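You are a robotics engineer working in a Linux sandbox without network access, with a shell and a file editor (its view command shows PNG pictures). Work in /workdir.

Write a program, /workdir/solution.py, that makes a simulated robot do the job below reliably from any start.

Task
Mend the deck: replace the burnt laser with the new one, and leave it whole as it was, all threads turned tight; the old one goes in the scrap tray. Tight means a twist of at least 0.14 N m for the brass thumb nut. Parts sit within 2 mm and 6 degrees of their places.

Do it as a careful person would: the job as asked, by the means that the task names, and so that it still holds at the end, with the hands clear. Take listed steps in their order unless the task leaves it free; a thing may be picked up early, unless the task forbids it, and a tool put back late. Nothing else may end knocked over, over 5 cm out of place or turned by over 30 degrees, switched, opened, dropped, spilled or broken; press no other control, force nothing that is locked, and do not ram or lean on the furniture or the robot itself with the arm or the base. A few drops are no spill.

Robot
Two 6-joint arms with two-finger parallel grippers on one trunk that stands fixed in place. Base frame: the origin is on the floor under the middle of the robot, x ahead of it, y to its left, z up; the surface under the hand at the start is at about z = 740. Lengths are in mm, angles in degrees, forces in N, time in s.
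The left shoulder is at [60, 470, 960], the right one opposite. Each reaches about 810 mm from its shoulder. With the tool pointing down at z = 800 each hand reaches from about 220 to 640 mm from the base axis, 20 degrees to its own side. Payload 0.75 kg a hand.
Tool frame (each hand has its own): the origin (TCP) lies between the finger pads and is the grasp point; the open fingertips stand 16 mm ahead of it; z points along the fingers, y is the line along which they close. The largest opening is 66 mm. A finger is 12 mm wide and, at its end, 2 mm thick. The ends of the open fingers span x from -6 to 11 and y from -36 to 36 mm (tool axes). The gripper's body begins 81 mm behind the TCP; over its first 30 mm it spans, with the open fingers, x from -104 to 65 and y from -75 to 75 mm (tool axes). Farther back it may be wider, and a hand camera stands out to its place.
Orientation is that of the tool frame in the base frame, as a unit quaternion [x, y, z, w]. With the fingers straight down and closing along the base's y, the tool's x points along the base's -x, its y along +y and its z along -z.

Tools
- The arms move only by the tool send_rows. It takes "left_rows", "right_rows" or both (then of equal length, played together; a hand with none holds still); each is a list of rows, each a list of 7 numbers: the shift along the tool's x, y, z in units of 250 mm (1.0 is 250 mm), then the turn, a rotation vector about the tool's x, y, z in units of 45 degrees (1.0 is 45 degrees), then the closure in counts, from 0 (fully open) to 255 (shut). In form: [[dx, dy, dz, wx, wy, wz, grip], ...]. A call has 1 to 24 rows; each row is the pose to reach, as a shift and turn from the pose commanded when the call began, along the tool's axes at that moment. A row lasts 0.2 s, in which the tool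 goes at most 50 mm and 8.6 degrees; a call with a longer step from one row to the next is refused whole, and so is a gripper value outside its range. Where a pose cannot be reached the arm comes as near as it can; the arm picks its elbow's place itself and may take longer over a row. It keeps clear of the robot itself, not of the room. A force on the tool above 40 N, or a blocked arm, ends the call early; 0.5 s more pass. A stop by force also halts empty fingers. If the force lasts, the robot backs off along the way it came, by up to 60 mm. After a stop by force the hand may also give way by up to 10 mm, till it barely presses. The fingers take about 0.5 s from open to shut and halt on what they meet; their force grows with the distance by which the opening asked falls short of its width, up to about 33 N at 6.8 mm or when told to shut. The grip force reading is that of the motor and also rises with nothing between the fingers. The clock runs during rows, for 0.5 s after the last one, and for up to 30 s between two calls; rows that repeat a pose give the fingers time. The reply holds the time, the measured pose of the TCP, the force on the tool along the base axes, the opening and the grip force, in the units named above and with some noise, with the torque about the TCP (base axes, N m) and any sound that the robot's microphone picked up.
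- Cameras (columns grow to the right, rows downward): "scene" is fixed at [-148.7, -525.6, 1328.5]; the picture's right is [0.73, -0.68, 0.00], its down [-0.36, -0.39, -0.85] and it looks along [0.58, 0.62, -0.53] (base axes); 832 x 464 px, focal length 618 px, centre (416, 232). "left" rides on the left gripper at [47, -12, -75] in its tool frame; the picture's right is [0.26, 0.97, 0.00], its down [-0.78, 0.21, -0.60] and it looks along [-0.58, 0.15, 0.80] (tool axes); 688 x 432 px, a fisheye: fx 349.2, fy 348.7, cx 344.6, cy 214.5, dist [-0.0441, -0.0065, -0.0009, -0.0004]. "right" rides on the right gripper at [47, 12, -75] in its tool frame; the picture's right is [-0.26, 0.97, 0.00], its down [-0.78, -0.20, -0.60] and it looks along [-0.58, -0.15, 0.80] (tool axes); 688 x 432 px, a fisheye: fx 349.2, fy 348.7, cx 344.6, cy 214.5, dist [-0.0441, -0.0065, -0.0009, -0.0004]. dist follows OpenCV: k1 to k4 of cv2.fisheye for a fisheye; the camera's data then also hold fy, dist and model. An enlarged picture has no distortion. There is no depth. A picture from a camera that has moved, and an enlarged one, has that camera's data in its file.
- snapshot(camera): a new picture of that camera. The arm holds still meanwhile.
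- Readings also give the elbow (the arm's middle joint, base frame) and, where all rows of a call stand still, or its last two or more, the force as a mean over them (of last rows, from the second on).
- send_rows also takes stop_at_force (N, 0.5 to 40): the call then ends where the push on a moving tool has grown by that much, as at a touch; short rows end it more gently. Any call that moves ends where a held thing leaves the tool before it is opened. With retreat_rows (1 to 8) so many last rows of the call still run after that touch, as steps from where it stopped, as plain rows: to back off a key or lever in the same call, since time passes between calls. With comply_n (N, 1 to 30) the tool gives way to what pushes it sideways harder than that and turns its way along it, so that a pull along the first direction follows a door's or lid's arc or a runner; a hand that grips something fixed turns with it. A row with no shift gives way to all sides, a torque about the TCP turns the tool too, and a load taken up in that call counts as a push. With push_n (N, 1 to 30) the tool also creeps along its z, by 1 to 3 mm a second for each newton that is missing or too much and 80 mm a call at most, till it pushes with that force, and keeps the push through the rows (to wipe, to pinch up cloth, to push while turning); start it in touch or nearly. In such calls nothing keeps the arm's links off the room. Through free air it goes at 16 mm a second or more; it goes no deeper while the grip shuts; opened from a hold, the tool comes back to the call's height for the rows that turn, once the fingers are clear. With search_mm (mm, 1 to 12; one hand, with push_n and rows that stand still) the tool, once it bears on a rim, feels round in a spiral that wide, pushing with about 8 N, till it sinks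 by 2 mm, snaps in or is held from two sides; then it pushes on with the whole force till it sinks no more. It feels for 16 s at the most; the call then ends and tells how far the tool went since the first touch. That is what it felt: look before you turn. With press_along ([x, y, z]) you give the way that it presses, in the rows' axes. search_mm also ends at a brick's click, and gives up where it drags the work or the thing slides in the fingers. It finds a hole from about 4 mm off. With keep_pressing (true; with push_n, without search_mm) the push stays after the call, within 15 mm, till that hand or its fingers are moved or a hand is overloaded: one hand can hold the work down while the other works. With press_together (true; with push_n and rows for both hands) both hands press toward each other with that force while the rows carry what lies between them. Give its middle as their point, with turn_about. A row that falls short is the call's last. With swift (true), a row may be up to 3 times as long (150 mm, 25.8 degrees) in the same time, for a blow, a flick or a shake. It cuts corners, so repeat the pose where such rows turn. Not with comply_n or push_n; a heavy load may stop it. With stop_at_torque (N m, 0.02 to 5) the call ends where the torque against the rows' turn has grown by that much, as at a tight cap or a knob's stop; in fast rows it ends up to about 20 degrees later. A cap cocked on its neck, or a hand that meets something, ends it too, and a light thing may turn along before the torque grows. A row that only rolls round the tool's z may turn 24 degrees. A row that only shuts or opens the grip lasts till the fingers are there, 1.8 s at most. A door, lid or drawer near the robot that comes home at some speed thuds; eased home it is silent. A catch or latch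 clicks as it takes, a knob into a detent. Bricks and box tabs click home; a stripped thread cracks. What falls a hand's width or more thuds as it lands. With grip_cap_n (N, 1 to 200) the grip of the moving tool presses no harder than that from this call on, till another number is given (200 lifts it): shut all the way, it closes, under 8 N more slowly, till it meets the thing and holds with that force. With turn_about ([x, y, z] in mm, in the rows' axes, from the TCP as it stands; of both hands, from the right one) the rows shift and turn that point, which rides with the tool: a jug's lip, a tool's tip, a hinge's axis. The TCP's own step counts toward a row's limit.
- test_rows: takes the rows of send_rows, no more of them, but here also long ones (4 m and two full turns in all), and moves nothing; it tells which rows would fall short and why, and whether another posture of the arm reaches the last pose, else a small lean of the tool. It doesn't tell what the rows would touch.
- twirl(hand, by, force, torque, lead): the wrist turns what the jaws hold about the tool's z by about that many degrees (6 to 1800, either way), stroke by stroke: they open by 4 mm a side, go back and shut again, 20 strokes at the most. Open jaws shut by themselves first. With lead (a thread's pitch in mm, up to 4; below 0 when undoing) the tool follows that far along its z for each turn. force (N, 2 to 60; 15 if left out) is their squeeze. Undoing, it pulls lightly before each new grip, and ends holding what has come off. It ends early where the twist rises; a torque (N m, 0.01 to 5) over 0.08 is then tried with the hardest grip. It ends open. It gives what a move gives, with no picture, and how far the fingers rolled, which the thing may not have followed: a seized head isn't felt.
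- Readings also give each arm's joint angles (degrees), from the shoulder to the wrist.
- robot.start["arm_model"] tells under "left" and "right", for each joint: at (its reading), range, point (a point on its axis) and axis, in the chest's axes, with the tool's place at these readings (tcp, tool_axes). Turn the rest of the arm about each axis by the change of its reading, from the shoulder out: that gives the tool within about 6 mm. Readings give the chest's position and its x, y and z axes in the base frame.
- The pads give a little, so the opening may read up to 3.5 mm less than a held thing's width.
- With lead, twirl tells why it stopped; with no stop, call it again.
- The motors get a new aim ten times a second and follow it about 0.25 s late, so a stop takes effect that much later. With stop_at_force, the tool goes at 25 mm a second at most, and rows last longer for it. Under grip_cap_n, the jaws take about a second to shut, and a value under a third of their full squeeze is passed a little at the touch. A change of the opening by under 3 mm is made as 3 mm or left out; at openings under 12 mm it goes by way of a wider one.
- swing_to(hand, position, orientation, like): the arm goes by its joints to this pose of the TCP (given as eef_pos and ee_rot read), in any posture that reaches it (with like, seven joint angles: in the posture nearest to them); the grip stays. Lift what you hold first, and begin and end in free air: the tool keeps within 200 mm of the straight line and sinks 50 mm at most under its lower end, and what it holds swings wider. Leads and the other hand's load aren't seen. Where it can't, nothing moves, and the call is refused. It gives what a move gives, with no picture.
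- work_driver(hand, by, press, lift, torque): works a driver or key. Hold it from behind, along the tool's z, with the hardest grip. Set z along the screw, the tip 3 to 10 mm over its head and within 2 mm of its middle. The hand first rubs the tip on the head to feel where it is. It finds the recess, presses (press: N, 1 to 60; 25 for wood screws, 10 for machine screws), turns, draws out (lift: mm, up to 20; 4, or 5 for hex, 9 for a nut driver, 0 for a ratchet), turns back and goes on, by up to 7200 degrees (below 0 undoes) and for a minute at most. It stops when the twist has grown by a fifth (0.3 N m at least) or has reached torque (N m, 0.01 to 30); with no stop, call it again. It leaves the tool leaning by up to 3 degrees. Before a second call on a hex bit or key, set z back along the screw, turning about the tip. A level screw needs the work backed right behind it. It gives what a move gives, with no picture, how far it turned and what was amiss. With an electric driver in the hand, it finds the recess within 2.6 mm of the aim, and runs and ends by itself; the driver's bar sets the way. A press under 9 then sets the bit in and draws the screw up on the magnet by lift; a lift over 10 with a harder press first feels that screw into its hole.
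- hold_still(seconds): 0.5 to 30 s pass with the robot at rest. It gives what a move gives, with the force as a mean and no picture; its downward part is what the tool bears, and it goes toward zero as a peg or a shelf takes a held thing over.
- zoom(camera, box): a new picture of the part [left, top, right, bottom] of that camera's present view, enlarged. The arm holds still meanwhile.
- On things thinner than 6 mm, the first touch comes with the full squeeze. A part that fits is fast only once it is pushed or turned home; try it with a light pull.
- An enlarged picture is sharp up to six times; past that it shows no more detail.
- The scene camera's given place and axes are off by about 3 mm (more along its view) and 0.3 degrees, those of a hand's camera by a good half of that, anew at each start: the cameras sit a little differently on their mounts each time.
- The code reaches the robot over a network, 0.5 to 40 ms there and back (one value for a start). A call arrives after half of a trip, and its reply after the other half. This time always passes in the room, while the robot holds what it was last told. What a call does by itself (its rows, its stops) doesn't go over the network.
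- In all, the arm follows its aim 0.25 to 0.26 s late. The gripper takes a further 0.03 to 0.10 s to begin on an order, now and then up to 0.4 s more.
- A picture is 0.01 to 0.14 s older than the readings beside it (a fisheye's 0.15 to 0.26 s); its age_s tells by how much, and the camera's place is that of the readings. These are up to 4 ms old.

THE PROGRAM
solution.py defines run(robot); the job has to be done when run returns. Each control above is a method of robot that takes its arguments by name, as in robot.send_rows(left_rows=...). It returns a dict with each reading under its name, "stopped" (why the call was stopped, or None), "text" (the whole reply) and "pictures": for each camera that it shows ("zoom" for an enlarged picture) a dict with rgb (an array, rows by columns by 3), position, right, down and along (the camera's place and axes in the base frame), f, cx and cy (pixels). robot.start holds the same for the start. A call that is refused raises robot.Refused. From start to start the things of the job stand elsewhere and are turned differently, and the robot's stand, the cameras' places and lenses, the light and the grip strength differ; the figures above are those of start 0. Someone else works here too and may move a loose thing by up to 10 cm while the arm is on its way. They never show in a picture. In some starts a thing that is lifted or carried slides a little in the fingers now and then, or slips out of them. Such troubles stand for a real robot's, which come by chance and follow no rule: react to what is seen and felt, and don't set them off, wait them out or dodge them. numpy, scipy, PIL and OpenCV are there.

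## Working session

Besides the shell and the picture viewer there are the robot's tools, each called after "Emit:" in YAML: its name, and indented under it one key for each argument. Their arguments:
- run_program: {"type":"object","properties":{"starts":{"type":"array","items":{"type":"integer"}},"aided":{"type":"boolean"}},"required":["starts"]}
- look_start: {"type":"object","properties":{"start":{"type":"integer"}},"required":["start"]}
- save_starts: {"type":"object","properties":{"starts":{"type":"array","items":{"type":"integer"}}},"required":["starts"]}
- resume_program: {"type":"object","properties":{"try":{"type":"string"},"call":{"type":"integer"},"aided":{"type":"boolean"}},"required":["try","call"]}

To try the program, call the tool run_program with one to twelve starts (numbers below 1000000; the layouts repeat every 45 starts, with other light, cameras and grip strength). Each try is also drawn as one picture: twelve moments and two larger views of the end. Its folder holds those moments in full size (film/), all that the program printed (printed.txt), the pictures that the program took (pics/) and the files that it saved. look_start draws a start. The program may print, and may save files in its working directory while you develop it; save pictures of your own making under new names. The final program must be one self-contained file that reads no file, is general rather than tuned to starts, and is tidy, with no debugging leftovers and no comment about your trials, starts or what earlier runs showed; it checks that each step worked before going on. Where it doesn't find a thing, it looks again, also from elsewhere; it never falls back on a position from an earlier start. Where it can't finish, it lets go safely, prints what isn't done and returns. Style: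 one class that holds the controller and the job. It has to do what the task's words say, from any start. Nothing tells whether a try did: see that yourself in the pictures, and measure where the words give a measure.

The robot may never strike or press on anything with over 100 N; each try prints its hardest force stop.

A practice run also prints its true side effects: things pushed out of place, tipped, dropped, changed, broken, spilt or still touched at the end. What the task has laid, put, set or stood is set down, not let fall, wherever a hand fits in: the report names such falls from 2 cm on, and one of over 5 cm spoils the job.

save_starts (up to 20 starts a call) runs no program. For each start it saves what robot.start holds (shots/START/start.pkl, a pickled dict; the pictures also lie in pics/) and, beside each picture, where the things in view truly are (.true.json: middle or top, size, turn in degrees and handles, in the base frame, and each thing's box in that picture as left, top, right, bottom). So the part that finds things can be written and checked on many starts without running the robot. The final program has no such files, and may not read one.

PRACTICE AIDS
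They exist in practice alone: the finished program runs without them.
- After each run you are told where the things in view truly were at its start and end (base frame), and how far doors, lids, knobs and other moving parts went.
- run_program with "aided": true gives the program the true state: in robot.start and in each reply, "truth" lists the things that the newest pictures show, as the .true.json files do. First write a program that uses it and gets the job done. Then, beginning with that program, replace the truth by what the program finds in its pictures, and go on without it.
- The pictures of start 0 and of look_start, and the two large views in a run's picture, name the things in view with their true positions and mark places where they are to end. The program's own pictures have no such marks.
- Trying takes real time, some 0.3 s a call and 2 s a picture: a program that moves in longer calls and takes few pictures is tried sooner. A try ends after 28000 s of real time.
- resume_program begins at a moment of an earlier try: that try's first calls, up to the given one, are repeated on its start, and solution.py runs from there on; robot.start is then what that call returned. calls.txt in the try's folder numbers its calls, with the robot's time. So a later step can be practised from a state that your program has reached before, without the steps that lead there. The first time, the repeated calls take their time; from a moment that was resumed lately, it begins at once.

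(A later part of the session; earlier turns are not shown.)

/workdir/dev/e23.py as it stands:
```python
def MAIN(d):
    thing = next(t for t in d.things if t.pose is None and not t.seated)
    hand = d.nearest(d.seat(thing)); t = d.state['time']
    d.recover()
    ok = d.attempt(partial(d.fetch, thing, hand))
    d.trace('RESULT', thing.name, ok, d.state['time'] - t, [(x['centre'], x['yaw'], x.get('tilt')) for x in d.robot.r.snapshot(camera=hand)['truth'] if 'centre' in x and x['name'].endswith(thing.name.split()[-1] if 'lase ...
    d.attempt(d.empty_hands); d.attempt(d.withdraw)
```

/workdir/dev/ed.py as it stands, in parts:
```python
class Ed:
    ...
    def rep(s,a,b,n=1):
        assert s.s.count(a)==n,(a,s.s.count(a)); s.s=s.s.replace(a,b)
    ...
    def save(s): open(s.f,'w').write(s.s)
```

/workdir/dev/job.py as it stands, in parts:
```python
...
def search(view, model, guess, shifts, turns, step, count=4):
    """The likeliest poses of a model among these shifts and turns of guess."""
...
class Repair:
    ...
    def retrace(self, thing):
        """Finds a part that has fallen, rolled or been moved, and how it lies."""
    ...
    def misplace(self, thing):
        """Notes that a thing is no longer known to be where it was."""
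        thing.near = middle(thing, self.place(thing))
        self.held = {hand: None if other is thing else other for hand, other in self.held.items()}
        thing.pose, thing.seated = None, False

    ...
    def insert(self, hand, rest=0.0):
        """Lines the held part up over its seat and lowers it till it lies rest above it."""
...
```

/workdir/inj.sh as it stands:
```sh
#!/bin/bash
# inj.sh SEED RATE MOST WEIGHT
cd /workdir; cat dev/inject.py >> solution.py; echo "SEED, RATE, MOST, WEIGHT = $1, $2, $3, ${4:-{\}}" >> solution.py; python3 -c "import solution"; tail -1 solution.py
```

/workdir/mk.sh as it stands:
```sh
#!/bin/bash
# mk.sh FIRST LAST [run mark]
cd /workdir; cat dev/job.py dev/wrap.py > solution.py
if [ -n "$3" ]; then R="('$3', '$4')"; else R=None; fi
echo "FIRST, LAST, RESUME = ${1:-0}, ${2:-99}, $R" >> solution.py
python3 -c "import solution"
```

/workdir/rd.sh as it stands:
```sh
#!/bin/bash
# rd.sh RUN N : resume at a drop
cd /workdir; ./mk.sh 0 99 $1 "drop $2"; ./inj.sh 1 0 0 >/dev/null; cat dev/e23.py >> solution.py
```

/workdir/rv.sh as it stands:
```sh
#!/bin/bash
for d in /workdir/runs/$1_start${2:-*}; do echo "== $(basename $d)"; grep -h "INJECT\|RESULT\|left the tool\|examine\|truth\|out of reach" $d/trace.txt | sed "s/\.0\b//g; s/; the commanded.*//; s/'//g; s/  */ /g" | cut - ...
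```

```bash
cd /workdir && ./rv.sh 052; cut -c1-190 runs/052_start43/trace.txt | head -80
```

```text
== 052_start43
 350.8 #258 examine new laser [386.01 -19.81 763. ] 0.52 [383.6 -12.97 779.68] 178 gap -4.15 22.41
 350.8 #258 truth [([425, -37, 777], -110, 167)] deck [360.13 14.76]
 415.6 #272 examine new laser [429. -27. 768.] 0.64 [423.4 -29.37 777.42] 166.48 gap -0.31 16.77
 415.6 #272 truth [([425, -37, 777], -110, 167)] deck [360.13 14.76]
 476.4 #304 examine new laser [ 366.5 -229.33 763. ] 0.54 [ 365.75 -222.08 763.63] 89.02 gap 42.92 -0.9
 476.4 #304 truth [([364, -229, 764], -169, 90)] deck [360.13 14.76]
 540.7 #317 examine new laser [ 404.5 -163.5 768. ] 0.4 [ 416.32 -151.72 731.19] 161.96 gap 34.24 -30.1
 540.7 #317 truth [([364, -229, 764], -169, 90)] deck [360.13 14.76]
 571.5 #326 examine new laser [ 369.5 -219.5 768. ] 0.51 [ 365.62 -221.97 764.33] 90.73 gap 42.43 -0.64
 571.5 #326 truth [([364, -229, 764], -169, 90)] deck [360.13 14.76]
 604.5 #335 examine new laser [ 320.5 -163.5 768. ] 0.48 [ 334.58 -156.21 745.79] 114.78 gap -2.65 -20.87
 604.5 #335 truth [([364, -229, 764], -169, 90)] deck [360.13 14.76]
 668.8 #349 examine new laser [ 474.5 -142.5 768. ] 0.58 [ 499.23 -146.56 777.11] 94.39 gap 56.84 12.36
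 668.8 #349 truth [([364, -229, 764], -169, 90)] deck [360.13 14.76]
 701.5 #359 examine new laser [ 499.23 -146.56 777.11] 0.56 [ 498.55 -144.56 778.82] 120.99 gap 53.2 12.57
 701.5 #359 truth [([364, -229, 764], -169, 90)] deck [360.13 14.76]
 813.8 #377 examine new laser [ 317. -132. 768.] 0.36 [ 332.31 -153.92 768.15] 113.5 gap -4.94 1.29
 813.8 #377 truth [([364, -229, 764], -169, 90)] deck [360.13 14.76]
 846.3 #386 examine new laser [ 394. -104. 768.] 0.36 [ 364.38 -116.09 813.83] 169.23 gap 32.46 54.46
 846.3 #386 truth [([364, -229, 764], -169, 90)] deck [360.13 14.76]
 878 #395 examine new laser [ 334.5 -100.5 768. ] 0.35 [ 347.18 -129.06 762.57] 117.24 gap -3.55 -11.07
 878 #395 truth [([364, -229, 764], -169, 90)] deck [360.13 14.76]
 909.3 #404 examine new laser [ 347.18 -129.06 762.57] 0.32 [ 320.44 -151.9 757.66] 114.04 gap -5.84 -11.85
 909.3 #404 truth [([364, -229, 764], -169, 90)] deck [360.13 14.76]
1014.8 #422 examine new laser [ 397.5 -125. 768. ] 0.55 [ 409.16 -146.37 751.05] 176.59 gap 27.09 -6.89
1014.8 #422 truth [([364, -229, 764], -169, 90)] deck [360.13 14.76]
1047.2 #431 examine new laser [ 409.16 -146.37 751.05] 0.45 [ 410.15 -146.27 751. ] 176.71 gap 27.94 -6.71
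1047.2 #431 truth [([364, -229, 764], -169, 90)] deck [360.13 14.76]
1232.7 #486 examine new laser [ 363.35 -216.83 763. ] 0.81 [ 364.47 -215.11 756.55] 1.78 gap 28.44 -0.66
1232.7 #486 truth [([363, -222, 756], -170, 0)] deck [360.13 14.76]
1265.5 #499 RESULT new laser True 930.4 [([363, -221, 771], -170, 0)]
 335.1 #247 !!!!! recover [('new laser', [425.0, -37.0, 777.0], -110.0, 167), ('clamp bridge', [264.0, 214.0, 756.0], -120.0, 0), ('laser clip', [325.0, -167.0, 755.0], -90.0, 0), ('brass th
 336.3 #249 ===== fetch new laser
 350.8 #258 examine new laser [386.01 -19.81 763.  ] 0.52 [383.6  -12.97 779.68] 178.0 gap -4.15 22.41
 350.8 #258     truth [([425.0, -37.0, 777.0], -110.0, 167)] deck [360.13  14.76]
 415.6 #272 examine new laser [429. -27. 768.] 0.64 [423.4  -29.37 777.42] 166.48 gap -0.31 16.77
 415.6 #272     truth [([425.0, -37.0, 777.0], -110.0, 167)] deck [360.13  14.76]
 415.6 #272 grasp new laser [(280, 'left', np.float64(10.0)), (241, 'right', np.float64(20.0))]
 437.3 #275 see new laser 0.64 [-1.4   0.56  1.25] [ 1.54  0.11 -0.5 ]
 439.7 #278 see new laser 0.66 [0.08 0.13 0.  ] [ 0.57 -0.39  0.32]
 443.8 #282 settle 3 [-0.1  -0.19 -1.47 -0.04  0.15  0.01]
 445.0 #283 clasp new laser 36.6
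 447.3 #286 see new laser 0.68 [ 0.14 -0.23 -0.18] [ 0.18 -0.36 -0.01]
 449.5 #289 spot new laser (array([ 364.53, -222.46]), np.float64(100.96068459319646), np.float64(115.28430089447214), np.float64(-98.8359534118386))
 455.9 #292 put new laser [-0.49 -0.67  1.17 -0.05  0.13 -0.15]
 476.4 #304 examine new laser [ 366.5  -229.33  763.  ] 0.54 [ 365.75 -222.08  763.63] 89.02 gap 42.92 -0.9
 476.4 #304     truth [([364.0, -229.0, 764.0], -169.0, 90)] deck [360.13  14.76]
 540.7 #317 examine new laser [ 404.5 -163.5  768. ] 0.4 [ 416.32 -151.72  731.19] 161.96 gap 34.24 -30.1
 540.7 #317     truth [([364.0, -229.0, 764.0], -169.0, 90)] deck [360.13  14.76]
 571.5 #326 examine new laser [ 369.5 -219.5  768. ] 0.51 [ 365.62 -221.97  764.33] 90.73 gap 42.43 -0.64
 571.5 #326     truth [([364.0, -229.0, 764.0], -169.0, 90)] deck [360.13  14.76]
 604.5 #335 examine new laser [ 320.5 -163.5  768. ] 0.48 [ 334.58 -156.21  745.79] 114.78 gap -2.65 -20.87
 604.5 #335     truth [([364.0, -229.0, 764.0], -169.0, 90)] deck [360.13  14.76]
 668.8 #349 examine new laser [ 474.5 -142.5  768. ] 0.58 [ 499.23 -146.56  777.11] 94.39 gap 56.84 12.36
 668.8 #349     truth [([364.0, -229.0, 764.0], -169.0, 90)] deck [360.13  14.76]
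 701.5 #359 examine new laser [ 499.23 -146.56  777.11] 0.56 [ 498.55 -144.56  778.82] 120.99 gap 53.2 12.57
 701.5 #359     truth [([364.0, -229.0, 764.0], -169.0, 90)] deck [360.13  14.76]
 813.8 #377 examine new laser [ 317. -132.  768.] 0.36 [ 332.31 -153.92  768.15] 113.5 gap -4.94 1.29
 813.8 #377     truth [([364.0, -229.0, 764.0], -169.0, 90)] deck [360.13  14.76]
 846.3 #386 examine new laser [ 394. -104.  768.] 0.36 [ 364.38 -116.09  813.83] 169.23 gap 32.46 54.46
 846.3 #386     truth [([364.0, -229.0, 764.0], -169.0, 90)] deck [360.13  14.76]
 878.0 #395 examine new laser [ 334.5 -100.5  768. ] 0.35 [ 347.18 -129.06  762.57] 117.24 gap -3.55 -11.07
 878.0 #395     truth [([364.0, -229.0, 764.0], -169.0, 90)] deck [360.13  14.76]
 909.3 #404 examine new laser [ 347.18 -129.06  762.57] 0.32 [ 320.44 -151.9   757.66] 114.04 gap -5.84 -11.85
 909.3 #404     truth [([364.0, -229.0, 764.0], -169.0, 90)] deck [360.13  14.76]
1014.8 #422 examine new laser [ 397.5 -125.   768. ] 0.55 [ 409.16 -146.37  751.05] 176.59 gap 27.09 -6.89
1014.8 #422     truth [([364.0, -229.0, 764.0], -169.0, 90)] deck [360.13  14.76]
1047.2 #431 examine new laser [ 409.16 -146.37  751.05] 0.45 [ 410.15 -146.27  751.  ] 176.71 gap 27.94 -6.71
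1047.2 #431     truth [([364.0, -229.0, 764.0], -169.0, 90)] deck [360.13  14.76]
1158.9 #454 grasp new laser [(105, 'right', np.float64(32.0))]
1195.5 #459 see new laser 0.42 [-0.   -0.85  0.57] [-1.3   1.28  0.43]
1197.9 #462 see new laser 0.42 [ 0.5  -0.38 -0.13] [-0.37  0.03 -0.92]
1201.0 #464 settle 1 [-0.27 -0.02 -1.11 -0.23  0.36 -0.43]
1202.7 #465 clasp new laser 37.0
1205.0 #468 see new laser 0.45 [ 0.21  0.35 -0.08] [-0.14 -0.18 -0.98]
1207.6 #471 spot new laser (array([ 362.57, -216.05]), np.float64(-79.00326516792057), np.float64(13.591889722039195), np.float64(19.869677071887264))
1215.0 #474 put new laser [-0.32 -1.15  1.22 -0.32  0.36  0.27]
1232.7 #486 examine new laser [ 363.35 -216.83  763.  ] 0.81 [ 364.47 -215.11  756.55] 1.78 gap 28.44 -0.66
1232.7 #486     truth [([363.0, -222.0, 756.0], -170.0, 0)] deck [360.13  14.76]
1232.7 #486 grasp new laser [(0, 'right', np.float64(2.0))]
1255.7 #489 see new laser 0.81 [-0.48 -0.55 -0.02] [-0.47 -0.35  0.21]
1258.5 #492 see new laser 0.8 [-0.02 -0.29 -0.04] [-0.22 -0.07 -0.03]
1261.5 #495 settle 2 [-0.03 -0.6  -0.1  -0.13  0.16  0.19]
1263.2 #496 clasp new laser 30.7
1265.5 #499 see new laser 0.79 [0.59 0.25 0.2 ] [ 0.03 -0.23  0.26]
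1265.5 #499 RESULT new laser True 930.4 [([363.0, -221.0, 771.0], -170.0, 0)]
1265.5 #500 ===== empty_hands
1267.9 #503 spot new laser (array([ 363., -218.]), np.float64(-80.26133956723895), np.float64(2.7988916914654472e-14), np.float64(19.858071035144867))
1272.3 #506 put new laser [-0.07  0.15  0.1   0.07  0.13  0.14]
1275.8 #510 see new laser 0.8 [-0.56  0.1   0.29] [ 0.92  0.28 -0.02]
1275.8 #510 ===== withdraw
```

```bash
cd /workdir && cat dev/ed.py && python3 - <<'E'
import sys; sys.path.insert(0,'dev')
from ed import Ed
e=Ed()
e.rep('''    def retrace(self, thing):
        """Finds a part that has fallen, rolled or been moved, and how it lies."""''','''    def retrace(self, thing, enough=.62):
        """Finds a part that has fallen, rolled or been moved, and how it lies; enough: the score that ends the search."""''')
e.rep('''            if score > .62:
                break''','''            if score > enough:
                break''')
e.rep('''            self.misplace(thing)
            self.retrace(thing)
''','''            self.misplace(thing)
            self.retrace(thing, .48)
''')
e.save()
E
./rd.sh 051_start44 265
```

```text
class Ed:
    def __init__(s,f='/workdir/dev/job.py'): s.f=f; s.s=open(f).read()
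    def rep(s,a,b,n=1):
        assert s.s.count(a)==n,(a,s.s.count(a)); s.s=s.s.replace(a,b)
    def fn(s,name,new):
        """replace a whole function/method"""
        import re
        m=re.search(r'^( *)def %s\('%name,s.s,re.M); assert m,name
        ind=m[1]; e=re.search(r'\n\n+(?=%s\S)'%(' {0,%d}'%len(ind)),s.s[m.start():])
        end=m.start()+e.start() if e else len(s.s)
        if new is None: s.s=s.s[:m.start()]+s.s[m.start()+e.end():]
        else: s.s=s.s[:m.start()]+new.strip('\n')+s.s[end:]
    def before(s,name,new):
        import re
        m=re.search(r'^( *)def %s\('%name,s.s,re.M); assert m,name
        s.s=s.s[:m.start()]+new.strip('\n')+('\n\n' if m[1] else '\n\n\n')+s.s[m.start():]
    def save(s): open(s.f,'w').write(s.s)
```

Emit:
resume_program:
  try: "051_start44"
  call: 265
  aided: true

```text
start 44: the program ran to its end; ended at 4776 s after 932 calls; force stops 0; side effects: none; picture: runs/053_start44/film.png
truly, at the start (base frame, mm): new laser middle [350.0, -196.0, 756.0], turned -110.0 degrees; clamp bridge middle [415.0, -40.0, 798.0], turned -90.0 degrees; laser clip middle [415.0, -76.0, 782.0], turned -90.0 degrees; brass thumb nut middle [415.0, 30.0, 808.0], turned -90.0 degrees; brass thumb nut middle [415.0, -110.0, 808.0], turned -90.0 degrees; burnt laser middle [415.0, -66.0, 776.0], turned -90.0 degrees; scrap tray top [430.0, 175.0, 752.0], turned -90.0 degrees; drive deck chassis middle [415.0, -40.0, 779.0], turned -90.0 degrees; blue job tray middle [375.0, -40.0, 767.0], turned -90.0 degrees; leaflet middle [633.0, -77.0, 873.0], turned -90.0 degrees; scrap tray middle [430.0, 175.0, 759.0], turned -90.0 degrees
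truly, at the end (base frame, mm): new laser middle [367.0, -145.0, 767.0], turned 91.0 degrees; clamp bridge middle [407.0, -271.0, 756.0], turned -178.0 degrees; laser clip middle [304.0, -98.0, 755.0], turned -178.0 degrees; brass thumb nut middle [356.0, 100.0, 755.0], turned -71.0 degrees; brass thumb nut middle [409.0, -172.0, 755.0], turned 41.0 degrees; burnt laser middle [431.0, 175.0, 760.0], turned -88.0 degrees; scrap tray top [430.0, 175.0, 752.0], turned -90.0 degrees; scrap tray middle [430.0, 175.0, 759.0], turned -90.0 degrees; white parts box inner wall middle [322.0, -750.0, 741.0], turned to 0.0 degrees (shut 90.0, open 0.0); drive deck chassis middle [408.0, -35.0, 779.0], turned -88.0 degrees; blue job tray middle [375.0, -40.0, 767.0], turned -90.0 degrees; white parts box wall top middle [322.0, -775.0, 741.0], turned to -0.0 degrees (shut 90.0, open 0.0)
truly, parts that move: white parts box inner wall turns from 90 (shut) to 0 (open) degrees: 0 at the start, 0 to 0 on the way, 0 at the end; white parts box wall top turns from 90 (shut) to 0 (open) degrees: -0 at the start, -0 to -0 on the way, -0 at the end
1048 s: the new laser is not where it was
1780 s: the fingers missed the new laser
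2502 s: the fingers missed the new laser
3214 s: the fingers missed the new laser
3973 s: the fingers missed the new laser
4766 s: the fingers missed the new laser
```

```bash
cd /workdir && ./rv.sh 053; cat runs/053*/printed.txt; ./rd.sh 051_start66 326
```

```text
== 053_start44
 373.7 #277 examine new laser [ 373.38 -102.97 763. ] 0.57 [381.54 -97.58 768.84] 168.02 gap -8.05 8.95
 373.7 #277 truth [([367, -145, 767], 91, 90)] deck [408.75 -29.94]
 431.3 #290 examine new laser [ 373. -132. 768.] 0.39 [ 370.4 -144.23 781.78] 91.65 gap 12.15 14.38
 431.3 #290 truth [([367, -145, 767], 91, 90)] deck [408.75 -29.94]
 462.4 #299 examine new laser [467.5 -37.5 768. ] 0.66 [463.65 -36.55 766.49] 117.28 gap -8.38 0.09
 462.4 #299 truth [([367, -145, 767], 91, 90)] deck [408.75 -29.94]
 499.9 #310 examine new laser [460.5 1. 768. ] 0.4 [456.43 11.07 807.17] 166.88 gap 20.66 46.9
 499.9 #310 truth [([367, -145, 767], 91, 90)] deck [408.75 -29.94]
 562.4 #323 examine new laser [ 446.5 -191.5 768. ] 0.43 [ 461.44 -199.42 744.93] 177.56 gap 19.69 -12.4
 562.4 #323 truth [([367, -145, 767], 91, 90)] deck [408.75 -29.94]
 593.3 #332 examine new laser [ 380. -100.5 768. ] 0.57 [382.66 -97.11 767.36] 167.85 gap -8.49 7.3
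 593.3 #332 truth [([367, -145, 767], 91, 90)] deck [408.75 -29.94]
 661.3 #346 examine new laser [310. -93.5 768. ] 0.51 [318.76 -82.64 758.12] 178.76 gap -4.45 1.12
 661.3 #346 truth [([367, -145, 767], 91, 90)] deck [408.75 -29.94]
 694.8 #355 examine new laser [432.5 -51.5 768. ] 0.63 [466.34 -36.84 766.27] 137.8 gap -8.44 -0.43
 694.8 #355 truth [([367, -145, 767], 91, 90)] deck [408.75 -29.94]
 727.6 #364 examine new laser [466.34 -36.84 766.27] 0.65 [465.29 -35.26 763.38] 115.98 gap -8.43 -2.76
 727.6 #364 truth [([367, -145, 767], 91, 90)] deck [408.75 -29.94]
 801.3 #378 examine new laser [387. -69. 768.] 0.57 [388.89 -52.78 770.86] 176.86 gap -10.81 13.05
 801.3 #378 truth [([367, -145, 767], 91, 90)] deck [408.75 -29.94]
1066.2 #424 examine new laser [318.76 -82.64 763. ] 0.57 [321.88 -94.42 769. ] 138.79 gap -1.53 2.89
1066.2 #424 truth [([367, -145, 767], 91, 90)] deck [408.75 -29.94]
1128.6 #437 examine new laser [443. -55. 768.] 0.68 [463.56 -36.21 765.91] 121.81 gap -8.46 -0.54
1128.6 #437 truth [([367, -145, 767], 91, 90)] deck [408.75 -29.94]
1160.7 #446 examine new laser [463.56 -36.21 765.91] 0.65 [463.34 -36.59 766.83] 117.55 gap -8.25 -0.06
1160.7 #446 truth [([367, -145, 767], 91, 90)] deck [408.75 -29.94]
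1193.4 #455 examine new laser [303. -97. 768.] 0.44 [301.26 -89.16 758.55] 116.52 gap -5.28 -14.35
1193.4 #455 truth [([367, -145, 767], 91, 90)] deck [408.75 -29.94]
1227.3 #464 examine new laser [387. -55. 768.] 0.53 [389.15 -55.51 769.84] 175.46 gap -10.36 11.62
1227.3 #464 truth [([367, -145, 767], 91, 90)] deck [408.75 -29.94]
1290 #477 examine new laser [ 425.5 -100.5 768. ] 0.54 [425.65 -95.92 770.84] 143.41 gap -8.48 6.31
1290 #477 truth [([367, -145, 767], 91, 90)] deck [408.75 -29.94]
1322.9 #486 examine new laser [ 383.5 -153. 768. ] 0.48 [ 371.17 -144.98 778.48] 90.74 gap 10.31 11.06
1322.9 #486 truth [([367, -145, 767], 91, 90)] deck [408.75 -29.94]
1394.5 #500 examine new laser [ 369.5 -128.5 768. ] 0.37 [ 370.73 -145.08 780.66] 90.31 gap 10.11 13.28
1394.5 #500 truth [([367, -145, 767], 91, 90)] deck [408.75 -29.94]
1590.5 #530 examine new laser [352. -44.5 768. ] 0.52 [354.41 -69.66 765.3 ] 158.43 gap -8.49 3.05
1590.5 #530 truth [([367, -145, 767], 91, 90)] deck [408.75 -29.94]
1633.1 #541 examine new laser [345. 25.5 768. ] 0.51 [349.09 27.35 763.57] 118.61 gap -8.42 -5.15
1633.1 #541 truth [([367, -145, 767], 91, 90)] deck [408.75 -29.94]
1796.3 #580 examine new laser [ 319.73 -100.67 763. ] 0.55 [321.64 -95.07 770.41] 140.7 gap -1.5 4.85
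1796.3 #580 truth [([367, -145, 767], 91, 90)] deck [408.75 -29.94]
1862.9 #593 examine new laser [303. -97. 768.] 0.48 [305.79 -93.58 745.5 ] 114.11 gap -0.93 -27.83
1862.9 #593 truth [([367, -145, 767], 91, 90)] deck [408.75 -29.94]
1897.1 #602 examine new laser [439.5 -55. 768. ] 0.67 [463.59 -36.13 764.97] 121.5 gap -8.45 -2.44
1897.1 #602 truth [([367, -145, 767], 91, 90)] deck [408.75 -29.94]
1930.3 #611 examine new laser [463.59 -36.13 764.97] 0.65 [465.55 -35.69 763.02] 117.33 gap -8.46 -3.85
1930.3 #611 truth [([367, -145, 767], 91, 90)] deck [408.75 -29.94]
1966.7 #620 examine new laser [387. -55. 768.] 0.55 [389.23 -55.35 770.16] 177.63 gap -10.58 12.67
1966.7 #620 truth [([367, -145, 767], 91, 90)] deck [408.75 -29.94]
2036 #633 examine new laser [ 383.5 -153. 768. ] 0.49 [ 370.78 -144.85 778.68] 90.5 gap 10.79 11.52
2036 #633 truth [([367, -145, 767], 91, 90)] deck [408.75 -29.94]
2072.7 #642 examine new laser [ 376.5 -100.5 768. ] 0.57 [381.78 -97.1 768.51] 166.45 gap -8.49 8.31
2072.7 #642 truth [([367, -145, 767], 91, 90)] deck [408.75 -29.94]
2143.8 #656 examine new laser [ 366. -132. 768.] 0.39 [ 369.33 -143.73 781.37] 90.84 gap 12.6 14.12
2143.8 #656 truth [([367, -145, 767], 91, 90)] deck [408.75 -29.94]
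2327.5 #686 examine new laser [352. -44.5 768. ] 0.44 [362.56 -68.22 754.06] 105.97 gap -8.48 -16.05
2327.5 #686 truth [([367, -145, 767], 91, 90)] deck [408.75 -29.94]
2364.9 #697 examine new laser [345. 25.5 768. ] 0.49 [350.25 23.24 758.11] 118.1 gap -8.47 -10.47
2364.9 #697 truth [([367, -145, 767], 91, 90)] deck [408.75 -29.94]
2517.9 #735 examine new laser [318.89 -87.53 763. ] 0.57 [321.78 -94.06 769.99] 140.34 gap -1.46 4.94
2517.9 #735 truth [([367, -145, 767], 91, 90)] deck [408.75 -29.94]
2584 #748 examine new laser [443. -55. 768.] 0.56 [445.73 -49.55 798.67] 127.98 gap 5.64 32.64
2584 #748 truth [([367, -145, 767], 91, 90)] deck [408.75 -29.94]
2618 #757 examine new laser [303. -97. 768.] 0.48 [303.21 -89.91 753.55] 114.43 gap -3.87 -19.52
2618 #757 truth [([367, -145, 767], 91, 90)] deck [408.75 -29.94]
2651 #766 examine new laser [387. -55. 768.] 0.56 [389.13 -55.48 770.91] 176.9 gap -10.82 13.26
2651 #766 truth [([367, -145, 767], 91, 90)] deck [408.75 -29.94]
2717.4 #779 examine new laser [ 425.5 -100.5 768. ] 0.56 [428.22 -95.04 769.84] 165.12 gap -8.1 8.9
2717.4 #779 truth [([367, -145, 767], 91, 90)] deck [408.75 -29.94]
2753.3 #788 examine new laser [ 383.5 -153. 768. ] 0.47 [ 371.45 -144.92 778.11] 91.01 gap 10.22 10.6
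2753.3 #788 truth [([367, -145, 767], 91, 90)] deck [408.75 -29.94]
2829 #802 examine new laser [ 369.5 -128.5 768. ] 0.36 [ 369.4 -143.1 792.6] 94.09 gap 12.68 24.34
2829 #802 truth [([367, -145, 767], 91, 90)] deck [408.75 -29.94]
3032 #832 examine new laser [352. -44.5 768. ] 0.37 [358.34 -58.31 773.41] 122.7 gap -8.48 6.22
3032 #832 truth [([367, -145, 767], 91, 90)] deck [408.75 -29.94]
3071.6 #843 examine new laser [345. 22. 768.] 0.51 [349.16 28.19 764.13] 120.05 gap -8.42 -4.06
3071.6 #843 truth [([367, -145, 767], 91, 90)] deck [408.75 -29.94]
3230 #881 examine new laser [318.56 -86.88 763. ] 0.57 [321.26 -92.86 771.33] 142.2 gap -1.46 6.31
3230 #881 truth [([367, -145, 767], 91, 90)] deck [408.75 -29.94]
3298.7 #894 examine new laser [439.5 -55. 768. ] 0.67 [463.24 -35.95 765.66] 121.09 gap -8.39 -1.01
3298.7 #894 truth [([367, -145, 767], 91, 90)] deck [408.75 -29.94]
3333.7 #903 examine new laser [463.24 -35.95 765.66] 0.66 [463.15 -36.12 765.88] 116.15 gap -8.34 -0.27
3333.7 #903 truth [([367, -145, 767], 91, 90)] deck [408.75 -29.94]
3369.4 #912 examine new laser [352. -97. 768.] 0.57 [383.06 -98.09 768.63] 164.75 gap -8.5 7.66
3369.4 #912 truth [([367, -145, 767], 91, 90)] deck [408.75 -29.94]
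3404.2 #921 examine new laser [383.06 -98.09 768.63] 0.56 [381.06 -97.08 765.29] 170.37 gap -8.48 6.2
3404.2 #921 truth [([367, -145, 767], 91, 90)] deck [408.75 -29.94]
3438.6 #930 examine new laser [387. -55. 768.] 0.57 [389.05 -55.48 770.62] 178.02 gap -10.85 13.3
3438.6 #930 truth [([367, -145, 767], 91, 90)] deck [408.75 -29.94]
3502.9 #943 examine new laser [299.5 -90. 768. ] 0.45 [297.6 -96.44 764.78] 115.62 gap -3.89 -2.16
3502.9 #943 truth [([367, -145, 767], 91, 90)] deck [408.75 -29.94]
3536.7 #952 examine new laser [ 383.5 -153. 768. ] 0.48 [ 370.9 -143.2 778.75] 89.84 gap 11.96 11.39
3536.7 #952 truth [([367, -145, 767], 91, 90)] deck [408.75 -29.94]
3570.6 #961 examine new laser [ 425.5 -100.5 768. ] 0.56 [427.98 -95.32 770.1 ] 162.98 gap -7.98 9.02
3570.6 #961 truth [([367, -145, 767], 91, 90)] deck [408.75 -29.94]
3639.6 #975 examine new laser [ 369.5 -128.5 768. ] 0.38 [ 370.49 -144.97 781.33] 90.6 gap 10.27 13.46
3639.6 #975 truth [([367, -145, 767], 91, 90)] deck [408.75 -29.94]
3830.3 #1005 examine new laser [352. -44.5 768. ] 0.53 [353.83 -63.6 769.72] 153.4 gap -8.5 6.11
3830.3 #1005 truth [([367, -145, 767], 91, 90)] deck [408.75 -29.94]
3988.9 #1044 examine new laser [318.78 -86.75 763. ] 0.57 [321.54 -93.83 770.78] 140.64 gap -1.31 5.57
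3988.9 #1044 truth [([367, -145, 767], 91, 90)] deck [408.75 -29.94]
4055 #1057 examine new laser [443. -55. 768.] 0.67 [463.81 -36.67 765.73] 122.06 gap -8.46 -1.91
4055 #1057 truth [([367, -145, 767], 91, 90)] deck [408.75 -29.94]
4091.1 #1066 examine new laser [463.81 -36.67 765.73] 0.65 [463.8 -36.64 765.31] 117.7 gap -8.17 -0.85
4091.1 #1066 truth [([367, -145, 767], 91, 90)] deck [408.75 -29.94]
4128.5 #1075 examine new laser [303. -97. 768.] 0.45 [300.25 -91.18 757.34] 115.92 gap -0.88 -10.07
4128.5 #1075 truth [([367, -145, 767], 91, 90)] deck [408.75 -29.94]
4167.2 #1084 examine new laser [387. -55. 768.] 0.53 [388.9 -55.48 769.47] 172.31 gap -10.72 10.64
4167.2 #1084 truth [([367, -145, 767], 91, 90)] deck [408.75 -29.94]
4236.4 #1097 examine new laser [ 425.5 -100.5 768. ] 0.55 [426.5 -95.54 768.63] 161.79 gap -8.47 7.16
4236.4 #1097 truth [([367, -145, 767], 91, 90)] deck [408.75 -29.94]
4270.8 #1106 examine new laser [ 383.5 -153. 768. ] 0.52 [ 370.64 -145.16 778.71] 92.14 gap 10.72 11.29
4270.8 #1106 truth [([367, -145, 767], 91, 90)] deck [408.75 -29.94]
4347.1 #1120 examine new laser [ 369.5 -128.5 768. ] 0.37 [ 368.38 -141.66 788.6 ] 88.15 gap 12.32 19.85
4347.1 #1120 truth [([367, -145, 767], 91, 90)] deck [408.75 -29.94]
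4551 #1150 examine new laser [352. -44.5 768. ] 0.52 [354.01 -67.46 768.08] 156.51 gap -8.49 5.58
4551 #1150 truth [([367, -145, 767], 91, 90)] deck [408.75 -29.94]
4586.1 #1159 examine new laser [352. -13. 768.] 0.51 [347.51 -37.51 776.7 ] 115.11 gap -6.98 10.02
4586.1 #1159 truth [([367, -145, 767], 91, 90)] deck [408.75 -29.94]
4622.3 #1168 examine new laser [347.51 -37.51 776.7 ] 0.48 [377.12 -57.51 774.72] 176.31 gap -9.78 16.68
4622.3 #1168 truth [([367, -145, 767], 91, 90)] deck [408.75 -29.94]
4765.8 #1193 RESULT new laser False 4408.3 [([367, -145, 767], 91, 90)]
1048 s: the new laser is not where it was
1780 s: the fingers missed the new laser
2502 s: the fingers missed the new laser
3214 s: the fingers missed the new laser
3973 s: the fingers missed the new laser
4766 s: the fingers missed the new laser
```

Emit:
resume_program:
  try: "051_start66"
  call: 326
  aided: true

```text
start 66: the program ran to its end; ended at 990 s after 179 calls; force stops 0; side effects: none; picture: runs/054_start66/film.png
truly, at the start (base frame, mm): new laser middle [391.0, -219.0, 762.0], turned -22.0 degrees; clamp bridge middle [365.0, -40.0, 798.0], turned -90.0 degrees; laser clip middle [365.0, -76.0, 782.0], turned -90.0 degrees; brass thumb nut middle [365.0, 30.0, 808.0], turned -90.0 degrees; brass thumb nut middle [365.0, -110.0, 808.0], turned -90.0 degrees; burnt laser middle [365.0, -66.0, 776.0], turned -90.0 degrees; scrap tray top [380.0, 175.0, 752.0], turned -90.0 degrees; scrap tray middle [380.0, 175.0, 759.0], turned -90.0 degrees; drive deck chassis middle [365.0, -40.0, 779.0], turned -90.0 degrees; blue job tray middle [325.0, -40.0, 767.0], turned -90.0 degrees; leaflet middle [580.0, -40.0, 873.0], turned -90.0 degrees
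truly, at the end (base frame, mm): new laser middle [408.0, -289.0, 756.0], turned -152.0 degrees; clamp bridge middle [318.0, -235.0, 756.0], turned -61.0 degrees; laser clip middle [292.0, -295.0, 755.0], turned -159.0 degrees; brass thumb nut middle [358.0, 81.0, 755.0], turned 22.0 degrees; brass thumb nut middle [349.0, -175.0, 755.0], turned 21.0 degrees; burnt laser middle [381.0, 174.0, 760.0], turned -91.0 degrees; scrap tray top [380.0, 175.0, 752.0], turned -90.0 degrees; scrap tray middle [380.0, 175.0, 759.0], turned -90.0 degrees; drive deck chassis middle [358.0, -45.0, 779.0], turned -91.0 degrees; white parts box inner wall middle [272.0, -750.0, 741.0], turned to 0.0 degrees (shut 90.0, open 0.0); blue job tray middle [325.0, -40.0, 767.0], turned -90.0 degrees
truly, parts that move: white parts box inner wall turns from 90 (shut) to 0 (open) degrees: 0 at the start, 0 to 0 on the way, 0 at the end; white parts box wall top turns from 90 (shut) to 0 (open) degrees: -0 at the start, -0 to -0 on the way, -0 at the end
```

```bash
cd /workdir && ./rv.sh 054; cat runs/054*/printed.txt; ./rd.sh 051_start66 504
```

```text
== 054_start66
 476.9 #338 examine clip [ 289.04 -214.53 763. ] 0.57 [ 289.41 -215.35 766.01] 4.28 gap -0.57 10.86
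 476.9 #338 truth [([294, -217, 766], -129, 0)] deck [351.16 -44.89]
 514.7 #351 examine clip [ 289. -216. 768.] 0.56 [ 289.5 -215.27 766.22] 0 gap 0.19 11.72
 514.7 #351 truth [([294, -217, 766], -129, 0)] deck [351.16 -44.89]
 544.5 #360 examine clip [ 271.5 -191.5 768. ] 0.53 [ 288.98 -214.83 765.93] 3.66 gap -1.43 9.84
 544.5 #360 truth [([294, -217, 766], -129, 0)] deck [351.16 -44.89]
 576.2 #369 examine clip [ 288.98 -214.83 765.93] 0.57 [ 289.38 -215.1 766.44] 0 gap 0.41 11.94
 576.2 #369 truth [([294, -217, 766], -129, 0)] deck [351.16 -44.89]
 609.6 #378 examine clip [ 341.5 -174. 768. ] 0.17 [ 366.06 -180.97 754.91] 142.61 gap -6.72 -5.34
 609.6 #378 truth [([294, -217, 766], -129, 0)] deck [351.16 -44.89]
 652.1 #391 examine clip [ 397.5 -282.5 768. ] 0.27 [ 396.28 -279.56 783.69] 73.28 gap -8.29 6.75
 652.1 #391 truth [([294, -217, 766], -129, 0)] deck [351.16 -44.89]
 699.7 #405 examine clip [ 313.5 -237. 768. ] 0.51 [ 289.97 -215.09 765.77] 4.09 gap -0.87 10.54
 699.7 #405 truth [([294, -217, 766], -129, 0)] deck [351.16 -44.89]
 732 #414 examine clip [ 289.97 -215.09 765.77] 0.54 [ 289.69 -215.64 766.32] 3.14 gap -0.13 11.39
 732 #414 truth [([294, -217, 766], -129, 0)] deck [351.16 -44.89]
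 828.4 #444 examine clip [ 359. -111. 768.] 0.16 [ 356.09 -122.95 784.16] 163.8 gap -4.74 22.78
 828.4 #444 truth [([294, -217, 766], -129, 0)] deck [351.16 -44.89]
 895.4 #464 examine clip [ 306.5 -104. 768. ] 0.21 [ 306.24 -119.96 767.04] 94.44 gap -5.83 11.03
 895.4 #464 truth [([294, -217, 766], -129, 0)] deck [351.16 -44.89]
 944.4 #478 examine clip [ 394. -209. 768.] 0.15 [ 396.74 -204.85 744.11] 56.84 gap 26.43 -22.84
 944.4 #478 truth [([294, -217, 766], -129, 0)] deck [351.16 -44.89]
 975.5 #492 RESULT clip True 515.4 [([295, -217, 780], -129, 0)]
```

Emit:
resume_program:
  try: "051_start66"
  call: 504
  aided: true

```text
start 66: the program ran to its end; ended at 4012 s after 720 calls; force stops 0; side effects: none; picture: runs/055_start66/film.png
truly, at the start (base frame, mm): new laser middle [391.0, -219.0, 762.0], turned -22.0 degrees; clamp bridge middle [365.0, -40.0, 798.0], turned -90.0 degrees; laser clip middle [365.0, -76.0, 782.0], turned -90.0 degrees; brass thumb nut middle [365.0, 30.0, 808.0], turned -90.0 degrees; brass thumb nut middle [365.0, -110.0, 808.0], turned -90.0 degrees; burnt laser middle [365.0, -66.0, 776.0], turned -90.0 degrees; scrap tray top [380.0, 175.0, 752.0], turned -90.0 degrees; scrap tray middle [380.0, 175.0, 759.0], turned -90.0 degrees; drive deck chassis middle [365.0, -40.0, 779.0], turned -90.0 degrees; blue job tray middle [325.0, -40.0, 767.0], turned -90.0 degrees; leaflet middle [580.0, -40.0, 873.0], turned -90.0 degrees
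truly, at the end (base frame, mm): new laser middle [353.0, -171.0, 764.0], turned 55.0 degrees; clamp bridge middle [355.0, -250.0, 756.0], turned -22.0 degrees; laser clip middle [283.0, -210.0, 755.0], turned -53.0 degrees; brass thumb nut middle [358.0, 81.0, 755.0], turned 22.0 degrees; brass thumb nut middle [359.0, -202.0, 755.0], turned 19.0 degrees; burnt laser middle [381.0, 174.0, 760.0], turned -91.0 degrees; scrap tray top [380.0, 175.0, 752.0], turned -90.0 degrees; scrap tray middle [380.0, 175.0, 759.0], turned -90.0 degrees; drive deck chassis middle [359.0, -45.0, 779.0], turned -91.0 degrees; white parts box inner wall middle [272.0, -750.0, 741.0], turned to 0.0 degrees (shut 90.0, open 0.0); blue job tray middle [325.0, -40.0, 767.0], turned -90.0 degrees; white parts box wall top middle [272.0, -775.0, 741.0], turned to -0.0 degrees (shut 90.0, open 0.0)
truly, parts that move: white parts box inner wall turns from 90 (shut) to 0 (open) degrees: 0 at the start, 0 to 0 on the way, 0 at the end; white parts box wall top turns from 90 (shut) to 0 (open) degrees: -0 at the start, -0 to -0 on the way, -0 at the end
1564 s: the fingers missed the new laser
1575 s: the fingers missed the new laser
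2315 s: the fingers missed the new laser
3162 s: the fingers did not get round the new laser
3951 s: the fingers missed the new laser
4006 s: the fingers missed the new laser
```

```bash
cd /workdir && ./rv.sh 055; cat runs/055*/printed.txt
```

```text
== 055_start66
 784.7 #516 examine new laser [ 363.59 -142.41 763. ] 0.57 [ 345.74 -171.27 764.14] 90.63 gap 0.86 -0.13
 784.7 #516 truth [([351, -173, 764], 56, 90)] deck [351.16 -44.89]
 824.8 #525 examine new laser [ 345.74 -171.27 764.14] 0.41 [ 347.82 -177.79 779.37] 91.52 gap -0.48 13.66
 824.8 #525 truth [([351, -173, 764], 56, 90)] deck [351.16 -44.89]
 896.9 #538 examine new laser [408. -51.5 768. ] 0.57 [408.93 -46.58 768.82] 130.59 gap -8.46 0.39
 896.9 #538 truth [([351, -173, 764], 56, 90)] deck [351.16 -44.89]
 932.4 #547 examine new laser [ 327.5 -251. 768. ] 0.6 [ 325.38 -254.45 770.5 ] 129.78 gap -5.35 4.26
 932.4 #547 truth [([351, -173, 764], 56, 90)] deck [351.16 -44.89]
 971.5 #556 examine new laser [408. -20. 768.] 0.43 [404.3 -38.89 780.11] 72.67 gap -2.99 14.01
 971.5 #556 truth [([351, -173, 764], 56, 90)] deck [351.16 -44.89]
1041.9 #569 examine new laser [ 285.5 -174. 768. ] 0.57 [ 286.48 -179.86 755.24] 171.28 gap -3.01 -4.48
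1041.9 #569 truth [([351, -173, 764], 56, 90)] deck [351.16 -44.89]
1118.9 #583 examine new laser [ 348.5 -174. 768. ] 0.42 [ 348.14 -174.57 771.65] 91.83 gap -2.71 6.76
1118.9 #583 truth [([351, -173, 764], 56, 90)] deck [351.16 -44.89]
1155.3 #592 examine new laser [373. -65.5 768. ] 0.43 [389.16 -63.93 774.19] 169.57 gap -10.9 14.33
1155.3 #592 truth [([351, -173, 764], 56, 90)] deck [351.16 -44.89]
1231.8 #606 examine new laser [338. -76. 768.] 0.5 [331.6 -66.45 770.58] 178.54 gap -10.9 13.56
1231.8 #606 truth [([351, -173, 764], 56, 90)] deck [351.16 -44.89]
1267.5 #615 examine new laser [ 404.5 -163.5 768. ] 0.31 [ 386.68 -182.71 796.66] 150.01 gap 22.43 32.94
1267.5 #615 truth [([351, -173, 764], 56, 90)] deck [351.16 -44.89]
1592.4 #686 examine new laser [ 288.75 -179.67 763. ] 0.56 [ 291.93 -176.9 758.04] 149.63 gap -5.5 -5.78
1592.4 #686 truth [([353, -171, 764], 55, 90)] deck [351.16 -44.89]
1659.7 #699 examine new laser [ 275. -275.5 768. ] 0.4 [ 282.56 -280.11 755.49] 88.41 gap -3.25 -11.05
1659.7 #699 truth [([353, -171, 764], 55, 90)] deck [351.16 -44.89]
1697.6 #708 examine new laser [ 327.5 -251. 768. ] 0.58 [ 328.69 -252.95 771.45] 129.98 gap -5.5 4.7
1697.6 #708 truth [([353, -171, 764], 55, 90)] deck [351.16 -44.89]
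1732.5 #717 examine new laser [334.5 -62. 768. ] 0.52 [332.3 -68.8 769.67] 171.41 gap -10.46 10.48
1732.5 #717 truth [([353, -171, 764], 55, 90)] deck [351.16 -44.89]
1797.9 #730 examine new laser [ 289. -174. 768.] 0.58 [ 293.03 -176.71 754.34] 149.23 gap -5.19 -9.32
1797.9 #730 truth [([353, -171, 764], 55, 90)] deck [351.16 -44.89]
1835.3 #739 examine new laser [ 394. -202. 768.] 0.41 [ 411.38 -210.58 733.61] 179.54 gap 19.09 -23.3
1835.3 #739 truth [([353, -171, 764], 55, 90)] deck [351.16 -44.89]
1914.7 #753 examine new laser [ 348.5 -286. 768. ] 0.63 [ 348.73 -284.56 754.14] 148.96 gap -5.29 -9.44
1914.7 #753 truth [([353, -171, 764], 55, 90)] deck [351.16 -44.89]
1993.6 #767 examine new laser [380. -79.5 768. ] 0.47 [387.01 -67.02 763.2 ] 125.21 gap -10.97 -6.21
1993.6 #767 truth [([353, -171, 764], 55, 90)] deck [351.16 -44.89]
2029.6 #776 examine new laser [ 404.5 -167. 768. ] 0.38 [ 376.69 -176.78 806.07] 159.99 gap 29.98 43.94
2029.6 #776 truth [([353, -171, 764], 55, 90)] deck [351.16 -44.89]
2336.7 #835 examine new laser [ 348.44 -285.62 763. ] 0.5 [ 334.31 -268.04 718.98] 176.51 gap 19.59 -38.94
2336.7 #835 truth [([353, -171, 764], 55, 90)] deck [351.16 -44.89]
2407.2 #848 examine new laser [ 320.5 -258. 768. ] 0.49 [ 330.31 -280.15 760.65] 138 gap -5.47 -5.11
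2407.2 #848 truth [([353, -171, 764], 55, 90)] deck [351.16 -44.89]
2443.3 #857 examine new laser [ 330.31 -280.15 760.65] 0.5 [ 329.23 -280.51 765.08] 135.7 gap -5.44 -0.89
2443.3 #857 truth [([353, -171, 764], 55, 90)] deck [351.16 -44.89]
2475.3 #866 examine new laser [ 334.5 -293. 768. ] 0.62 [ 334.13 -291.28 756.82] 175.97 gap -5.46 -1.17
2475.3 #866 truth [([353, -171, 764], 55, 90)] deck [351.16 -44.89]
2506.6 #875 examine new laser [ 397.5 -216. 768. ] 0.42 [ 409.91 -206.92 731.14] 179.04 gap 20.21 -25.76
2506.6 #875 truth [([353, -171, 764], 55, 90)] deck [351.16 -44.89]
2572.4 #888 examine new laser [ 348.5 -170.5 768. ] 0.43 [ 350.91 -174.66 779.47] 90.97 gap 1.69 14.09
2572.4 #888 truth [([353, -171, 764], 55, 90)] deck [351.16 -44.89]
2604.1 #897 examine new laser [ 275. -268.5 768. ] 0.43 [ 284.95 -265.95 757.78] 165.43 gap -4.99 -3.69
2604.1 #897 truth [([353, -171, 764], 55, 90)] deck [351.16 -44.89]
2715.2 #915 examine new laser [ 404.5 -167. 768. ] 0.5 [ 403.86 -201.21 750.03] 178.73 gap 13.59 -6.96
2715.2 #915 truth [([353, -171, 764], 55, 90)] deck [351.16 -44.89]
2749.1 #924 examine new laser [ 403.86 -201.21 750.03] 0.29 [ 408.83 -203.68 738.22] 177.64 gap 17.24 -19.27
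2749.1 #924 truth [([353, -171, 764], 55, 90)] deck [351.16 -44.89]
2781.6 #933 examine new laser [ 282. -247.5 768. ] 0.51 [ 315.55 -257.08 774.29] 132.23 gap -3.7 7.74
2781.6 #933 truth [([353, -171, 764], 55, 90)] deck [351.16 -44.89]
2816.6 #942 examine new laser [ 315.55 -257.08 774.29] 0.49 [ 315.04 -257.68 790.34] 95.09 gap 13.43 24.89
2816.6 #942 truth [([353, -171, 764], 55, 90)] deck [351.16 -44.89]
2927.7 #960 examine new laser [ 401. -188. 768.] 0.53 [ 403.88 -201.63 751.21] 177.47 gap 13.45 -6.33
2927.7 #960 truth [([353, -171, 764], 55, 90)] deck [351.16 -44.89]
3128.8 #1014 examine new laser [ 401.59 -276.44 763. ] 0.51 [ 391.07 -270.79 755.64] 144.63 gap 7.06 -9.13
3128.8 #1014 truth [([353, -171, 764], 55, 90)] deck [351.16 -44.89]
3178.2 #1039 examine new laser [ 403.47 -274.01 763. ] 0.57 [ 398.91 -268.36 759.48] 150.97 gap 15.3 -3.83
3178.2 #1039 truth [([353, -171, 764], 55, 90)] deck [351.16 -44.89]
3245.2 #1052 examine new laser [ 369.5 -261.5 768. ] 0.61 [ 373.71 -258.52 762.32] 117.57 gap 4.15 -4.25
3245.2 #1052 truth [([353, -171, 764], 55, 90)] deck [351.16 -44.89]
3276.7 #1061 examine new laser [ 408. -275.5 768. ] 0.55 [ 406.41 -270.24 756.11] 146.61 gap 20.91 -8.09
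3276.7 #1061 truth [([353, -171, 764], 55, 90)] deck [351.16 -44.89]
3309.7 #1070 examine new laser [ 282. -212.5 768. ] 0.54 [ 301.9 -230.36 765.97] 144.03 gap -5.49 1.06
3309.7 #1070 truth [([353, -171, 764], 55, 90)] deck [351.16 -44.89]
3345.6 #1079 examine new laser [ 301.9 -230.36 765.97] 0.56 [ 302.76 -229.69 764.53] 145.31 gap -5.36 0.29
3345.6 #1079 truth [([353, -171, 764], 55, 90)] deck [351.16 -44.89]
3413.8 #1092 examine new laser [ 348.5 -167. 768. ] 0.44 [ 351.03 -174.91 780.14] 92.69 gap 1.46 15.62
3413.8 #1092 truth [([353, -171, 764], 55, 90)] deck [351.16 -44.89]
3524.9 #1110 examine new laser [ 404.5 -167. 768. ] 0.54 [ 403.84 -201.32 750.6 ] 178.59 gap 13.46 -6.47
3524.9 #1110 truth [([353, -171, 764], 55, 90)] deck [351.16 -44.89]
3557 #1119 examine new laser [ 403.84 -201.32 750.6 ] 0.47 [ 407.54 -200.29 746.95] 178.93 gap 16.42 -10.11
3557 #1119 truth [([353, -171, 764], 55, 90)] deck [351.16 -44.89]
3590.8 #1128 examine new laser [ 362.5 -205.5 768. ] 0.47 [ 348.65 -175.71 774.6 ] 91.42 gap -3.75 9.41
3590.8 #1128 truth [([353, -171, 764], 55, 90)] deck [351.16 -44.89]
3624 #1137 examine new laser [ 348.65 -175.71 774.6 ] 0.44 [ 348.1 -171.13 768.72] 91.28 gap -0.37 4.16
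3624 #1137 truth [([353, -171, 764], 55, 90)] deck [351.16 -44.89]
3697.5 #1150 examine new laser [ 401. -219.5 768. ] 0.37 [ 386.77 -230.17 790.23] 149.4 gap 14.9 23.24
3697.5 #1150 truth [([353, -171, 764], 55, 90)] deck [351.16 -44.89]
3774 #1164 examine new laser [ 401. -188. 768.] 0.53 [ 404.21 -201.78 750.17] 178.28 gap 13.74 -7.06
3774 #1164 truth [([353, -171, 764], 55, 90)] deck [351.16 -44.89]
3970.3 #1213 examine new laser [ 373.52 -255.41 763. ] 0.63 [ 373.43 -258.28 762.27] 115.78 gap 3.89 -4.6
3970.3 #1213 truth [([353, -171, 764], 55, 90)] deck [351.16 -44.89]
4005.8 #1221 RESULT new laser False 3238.3 [([353, -171, 764], 55, 90)]
1564 s: the fingers missed the new laser
1575 s: the fingers missed the new laser
2315 s: the fingers missed the new laser
3162 s: the fingers did not get round the new laser
3951 s: the fingers missed the new laser
4006 s: the fingers missed the new laser
```

```bash
cd /workdir && cat m.sh; cat dev/off.py; ls runs/055_start66/pics | head -12; ls runs/053_start44/pics | head -12; ls dev
```

```text
#!/bin/bash
cd /workdir; python3 dev/lab2.py "$@"
"""offline: a Repair object at a mark"""
import sys,pickle,numpy as np,importlib
sys.path.insert(0,'/workdir/dev')
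import job as J, lab2
from job import *
np.set_printoptions(precision=2,suppress=True,linewidth=200)
class Off(J.Repair):
    def __init__(s,run,mark=None,n=None):
        views,marks,final=lab2.log(run)
        k,st=marks[mark] if mark else (10**6,final)
        s.__dict__.update(st); s.run=run
        calls=[c for c in pickle.load(open(f'/workdir/runs/{run}/calls.pkl','rb')) if c['n']<=(n or k) and 'left_eef_pos' in c]
        s.state=calls[-1]
    def trace(s,*a): print(*[np.round(v,2) if isinstance(v,(np.ndarray,float,np.floating)) else v for v in a])
def mapim(d,extra=None):
    im=np.zeros(d.bare.shape+(3,),np.uint8); im[d.bare>0]=(70,90,160); r=d.room(next((t for t in d.things if d.holder(t)),None)); im[r>0]=(110,140,220)
    if extra is not None: im[extra]=(250,250,0)
    from PIL import Image
    return Image.fromarray(im[::-1,::-1]).resize((im.shape[1]*3,im.shape[0]*3),0)
1001_zoom.json
1001_zoom.png
1004_zoom.json
1004_zoom.png
1007_zoom.json
1007_zoom.png
1010_zoom.json
1010_zoom.png
1013_zoom.json
1013_zoom.png
1017_zoom.json
1017_zoom.png
1001_zoom.json
1001_zoom.png
1004_zoom.json
1004_zoom.png
1008_zoom.json
1008_zoom.png
1011_zoom.json
1011_zoom.png
1014_zoom.json
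1014_zoom.png
1017_zoom.json
1017_zoom.png
a2.py
a5.py
ba1.py
ba2.pkl
ba2.py
ba3.py
base.py
core.py
dbg.py
deckviews.pkl
drops.py
e10.py
e11.py
e12.py
e13.py
e14.py
e15.py
e16.py
e17.py
e18.py
e19.py
e2.py
e20.py
e21.py
e22.py
e23.py
e3.py
e4.py
e5.py
e6.py
e7.py
e8.py
e9.py
ed.py
fit.py
h1.py
h2.py
inject.py
job.py
job_v1.py
job_v2.py
job_v3.py
kin.py
lab.py
lab2.py
layouts.pkl
mock.py
n1.py
off.py
plot.py
prep1.py
t.py
t1.py
t2.py
t3.py
t4.py
t5.py
vis.py
wrap.py
```

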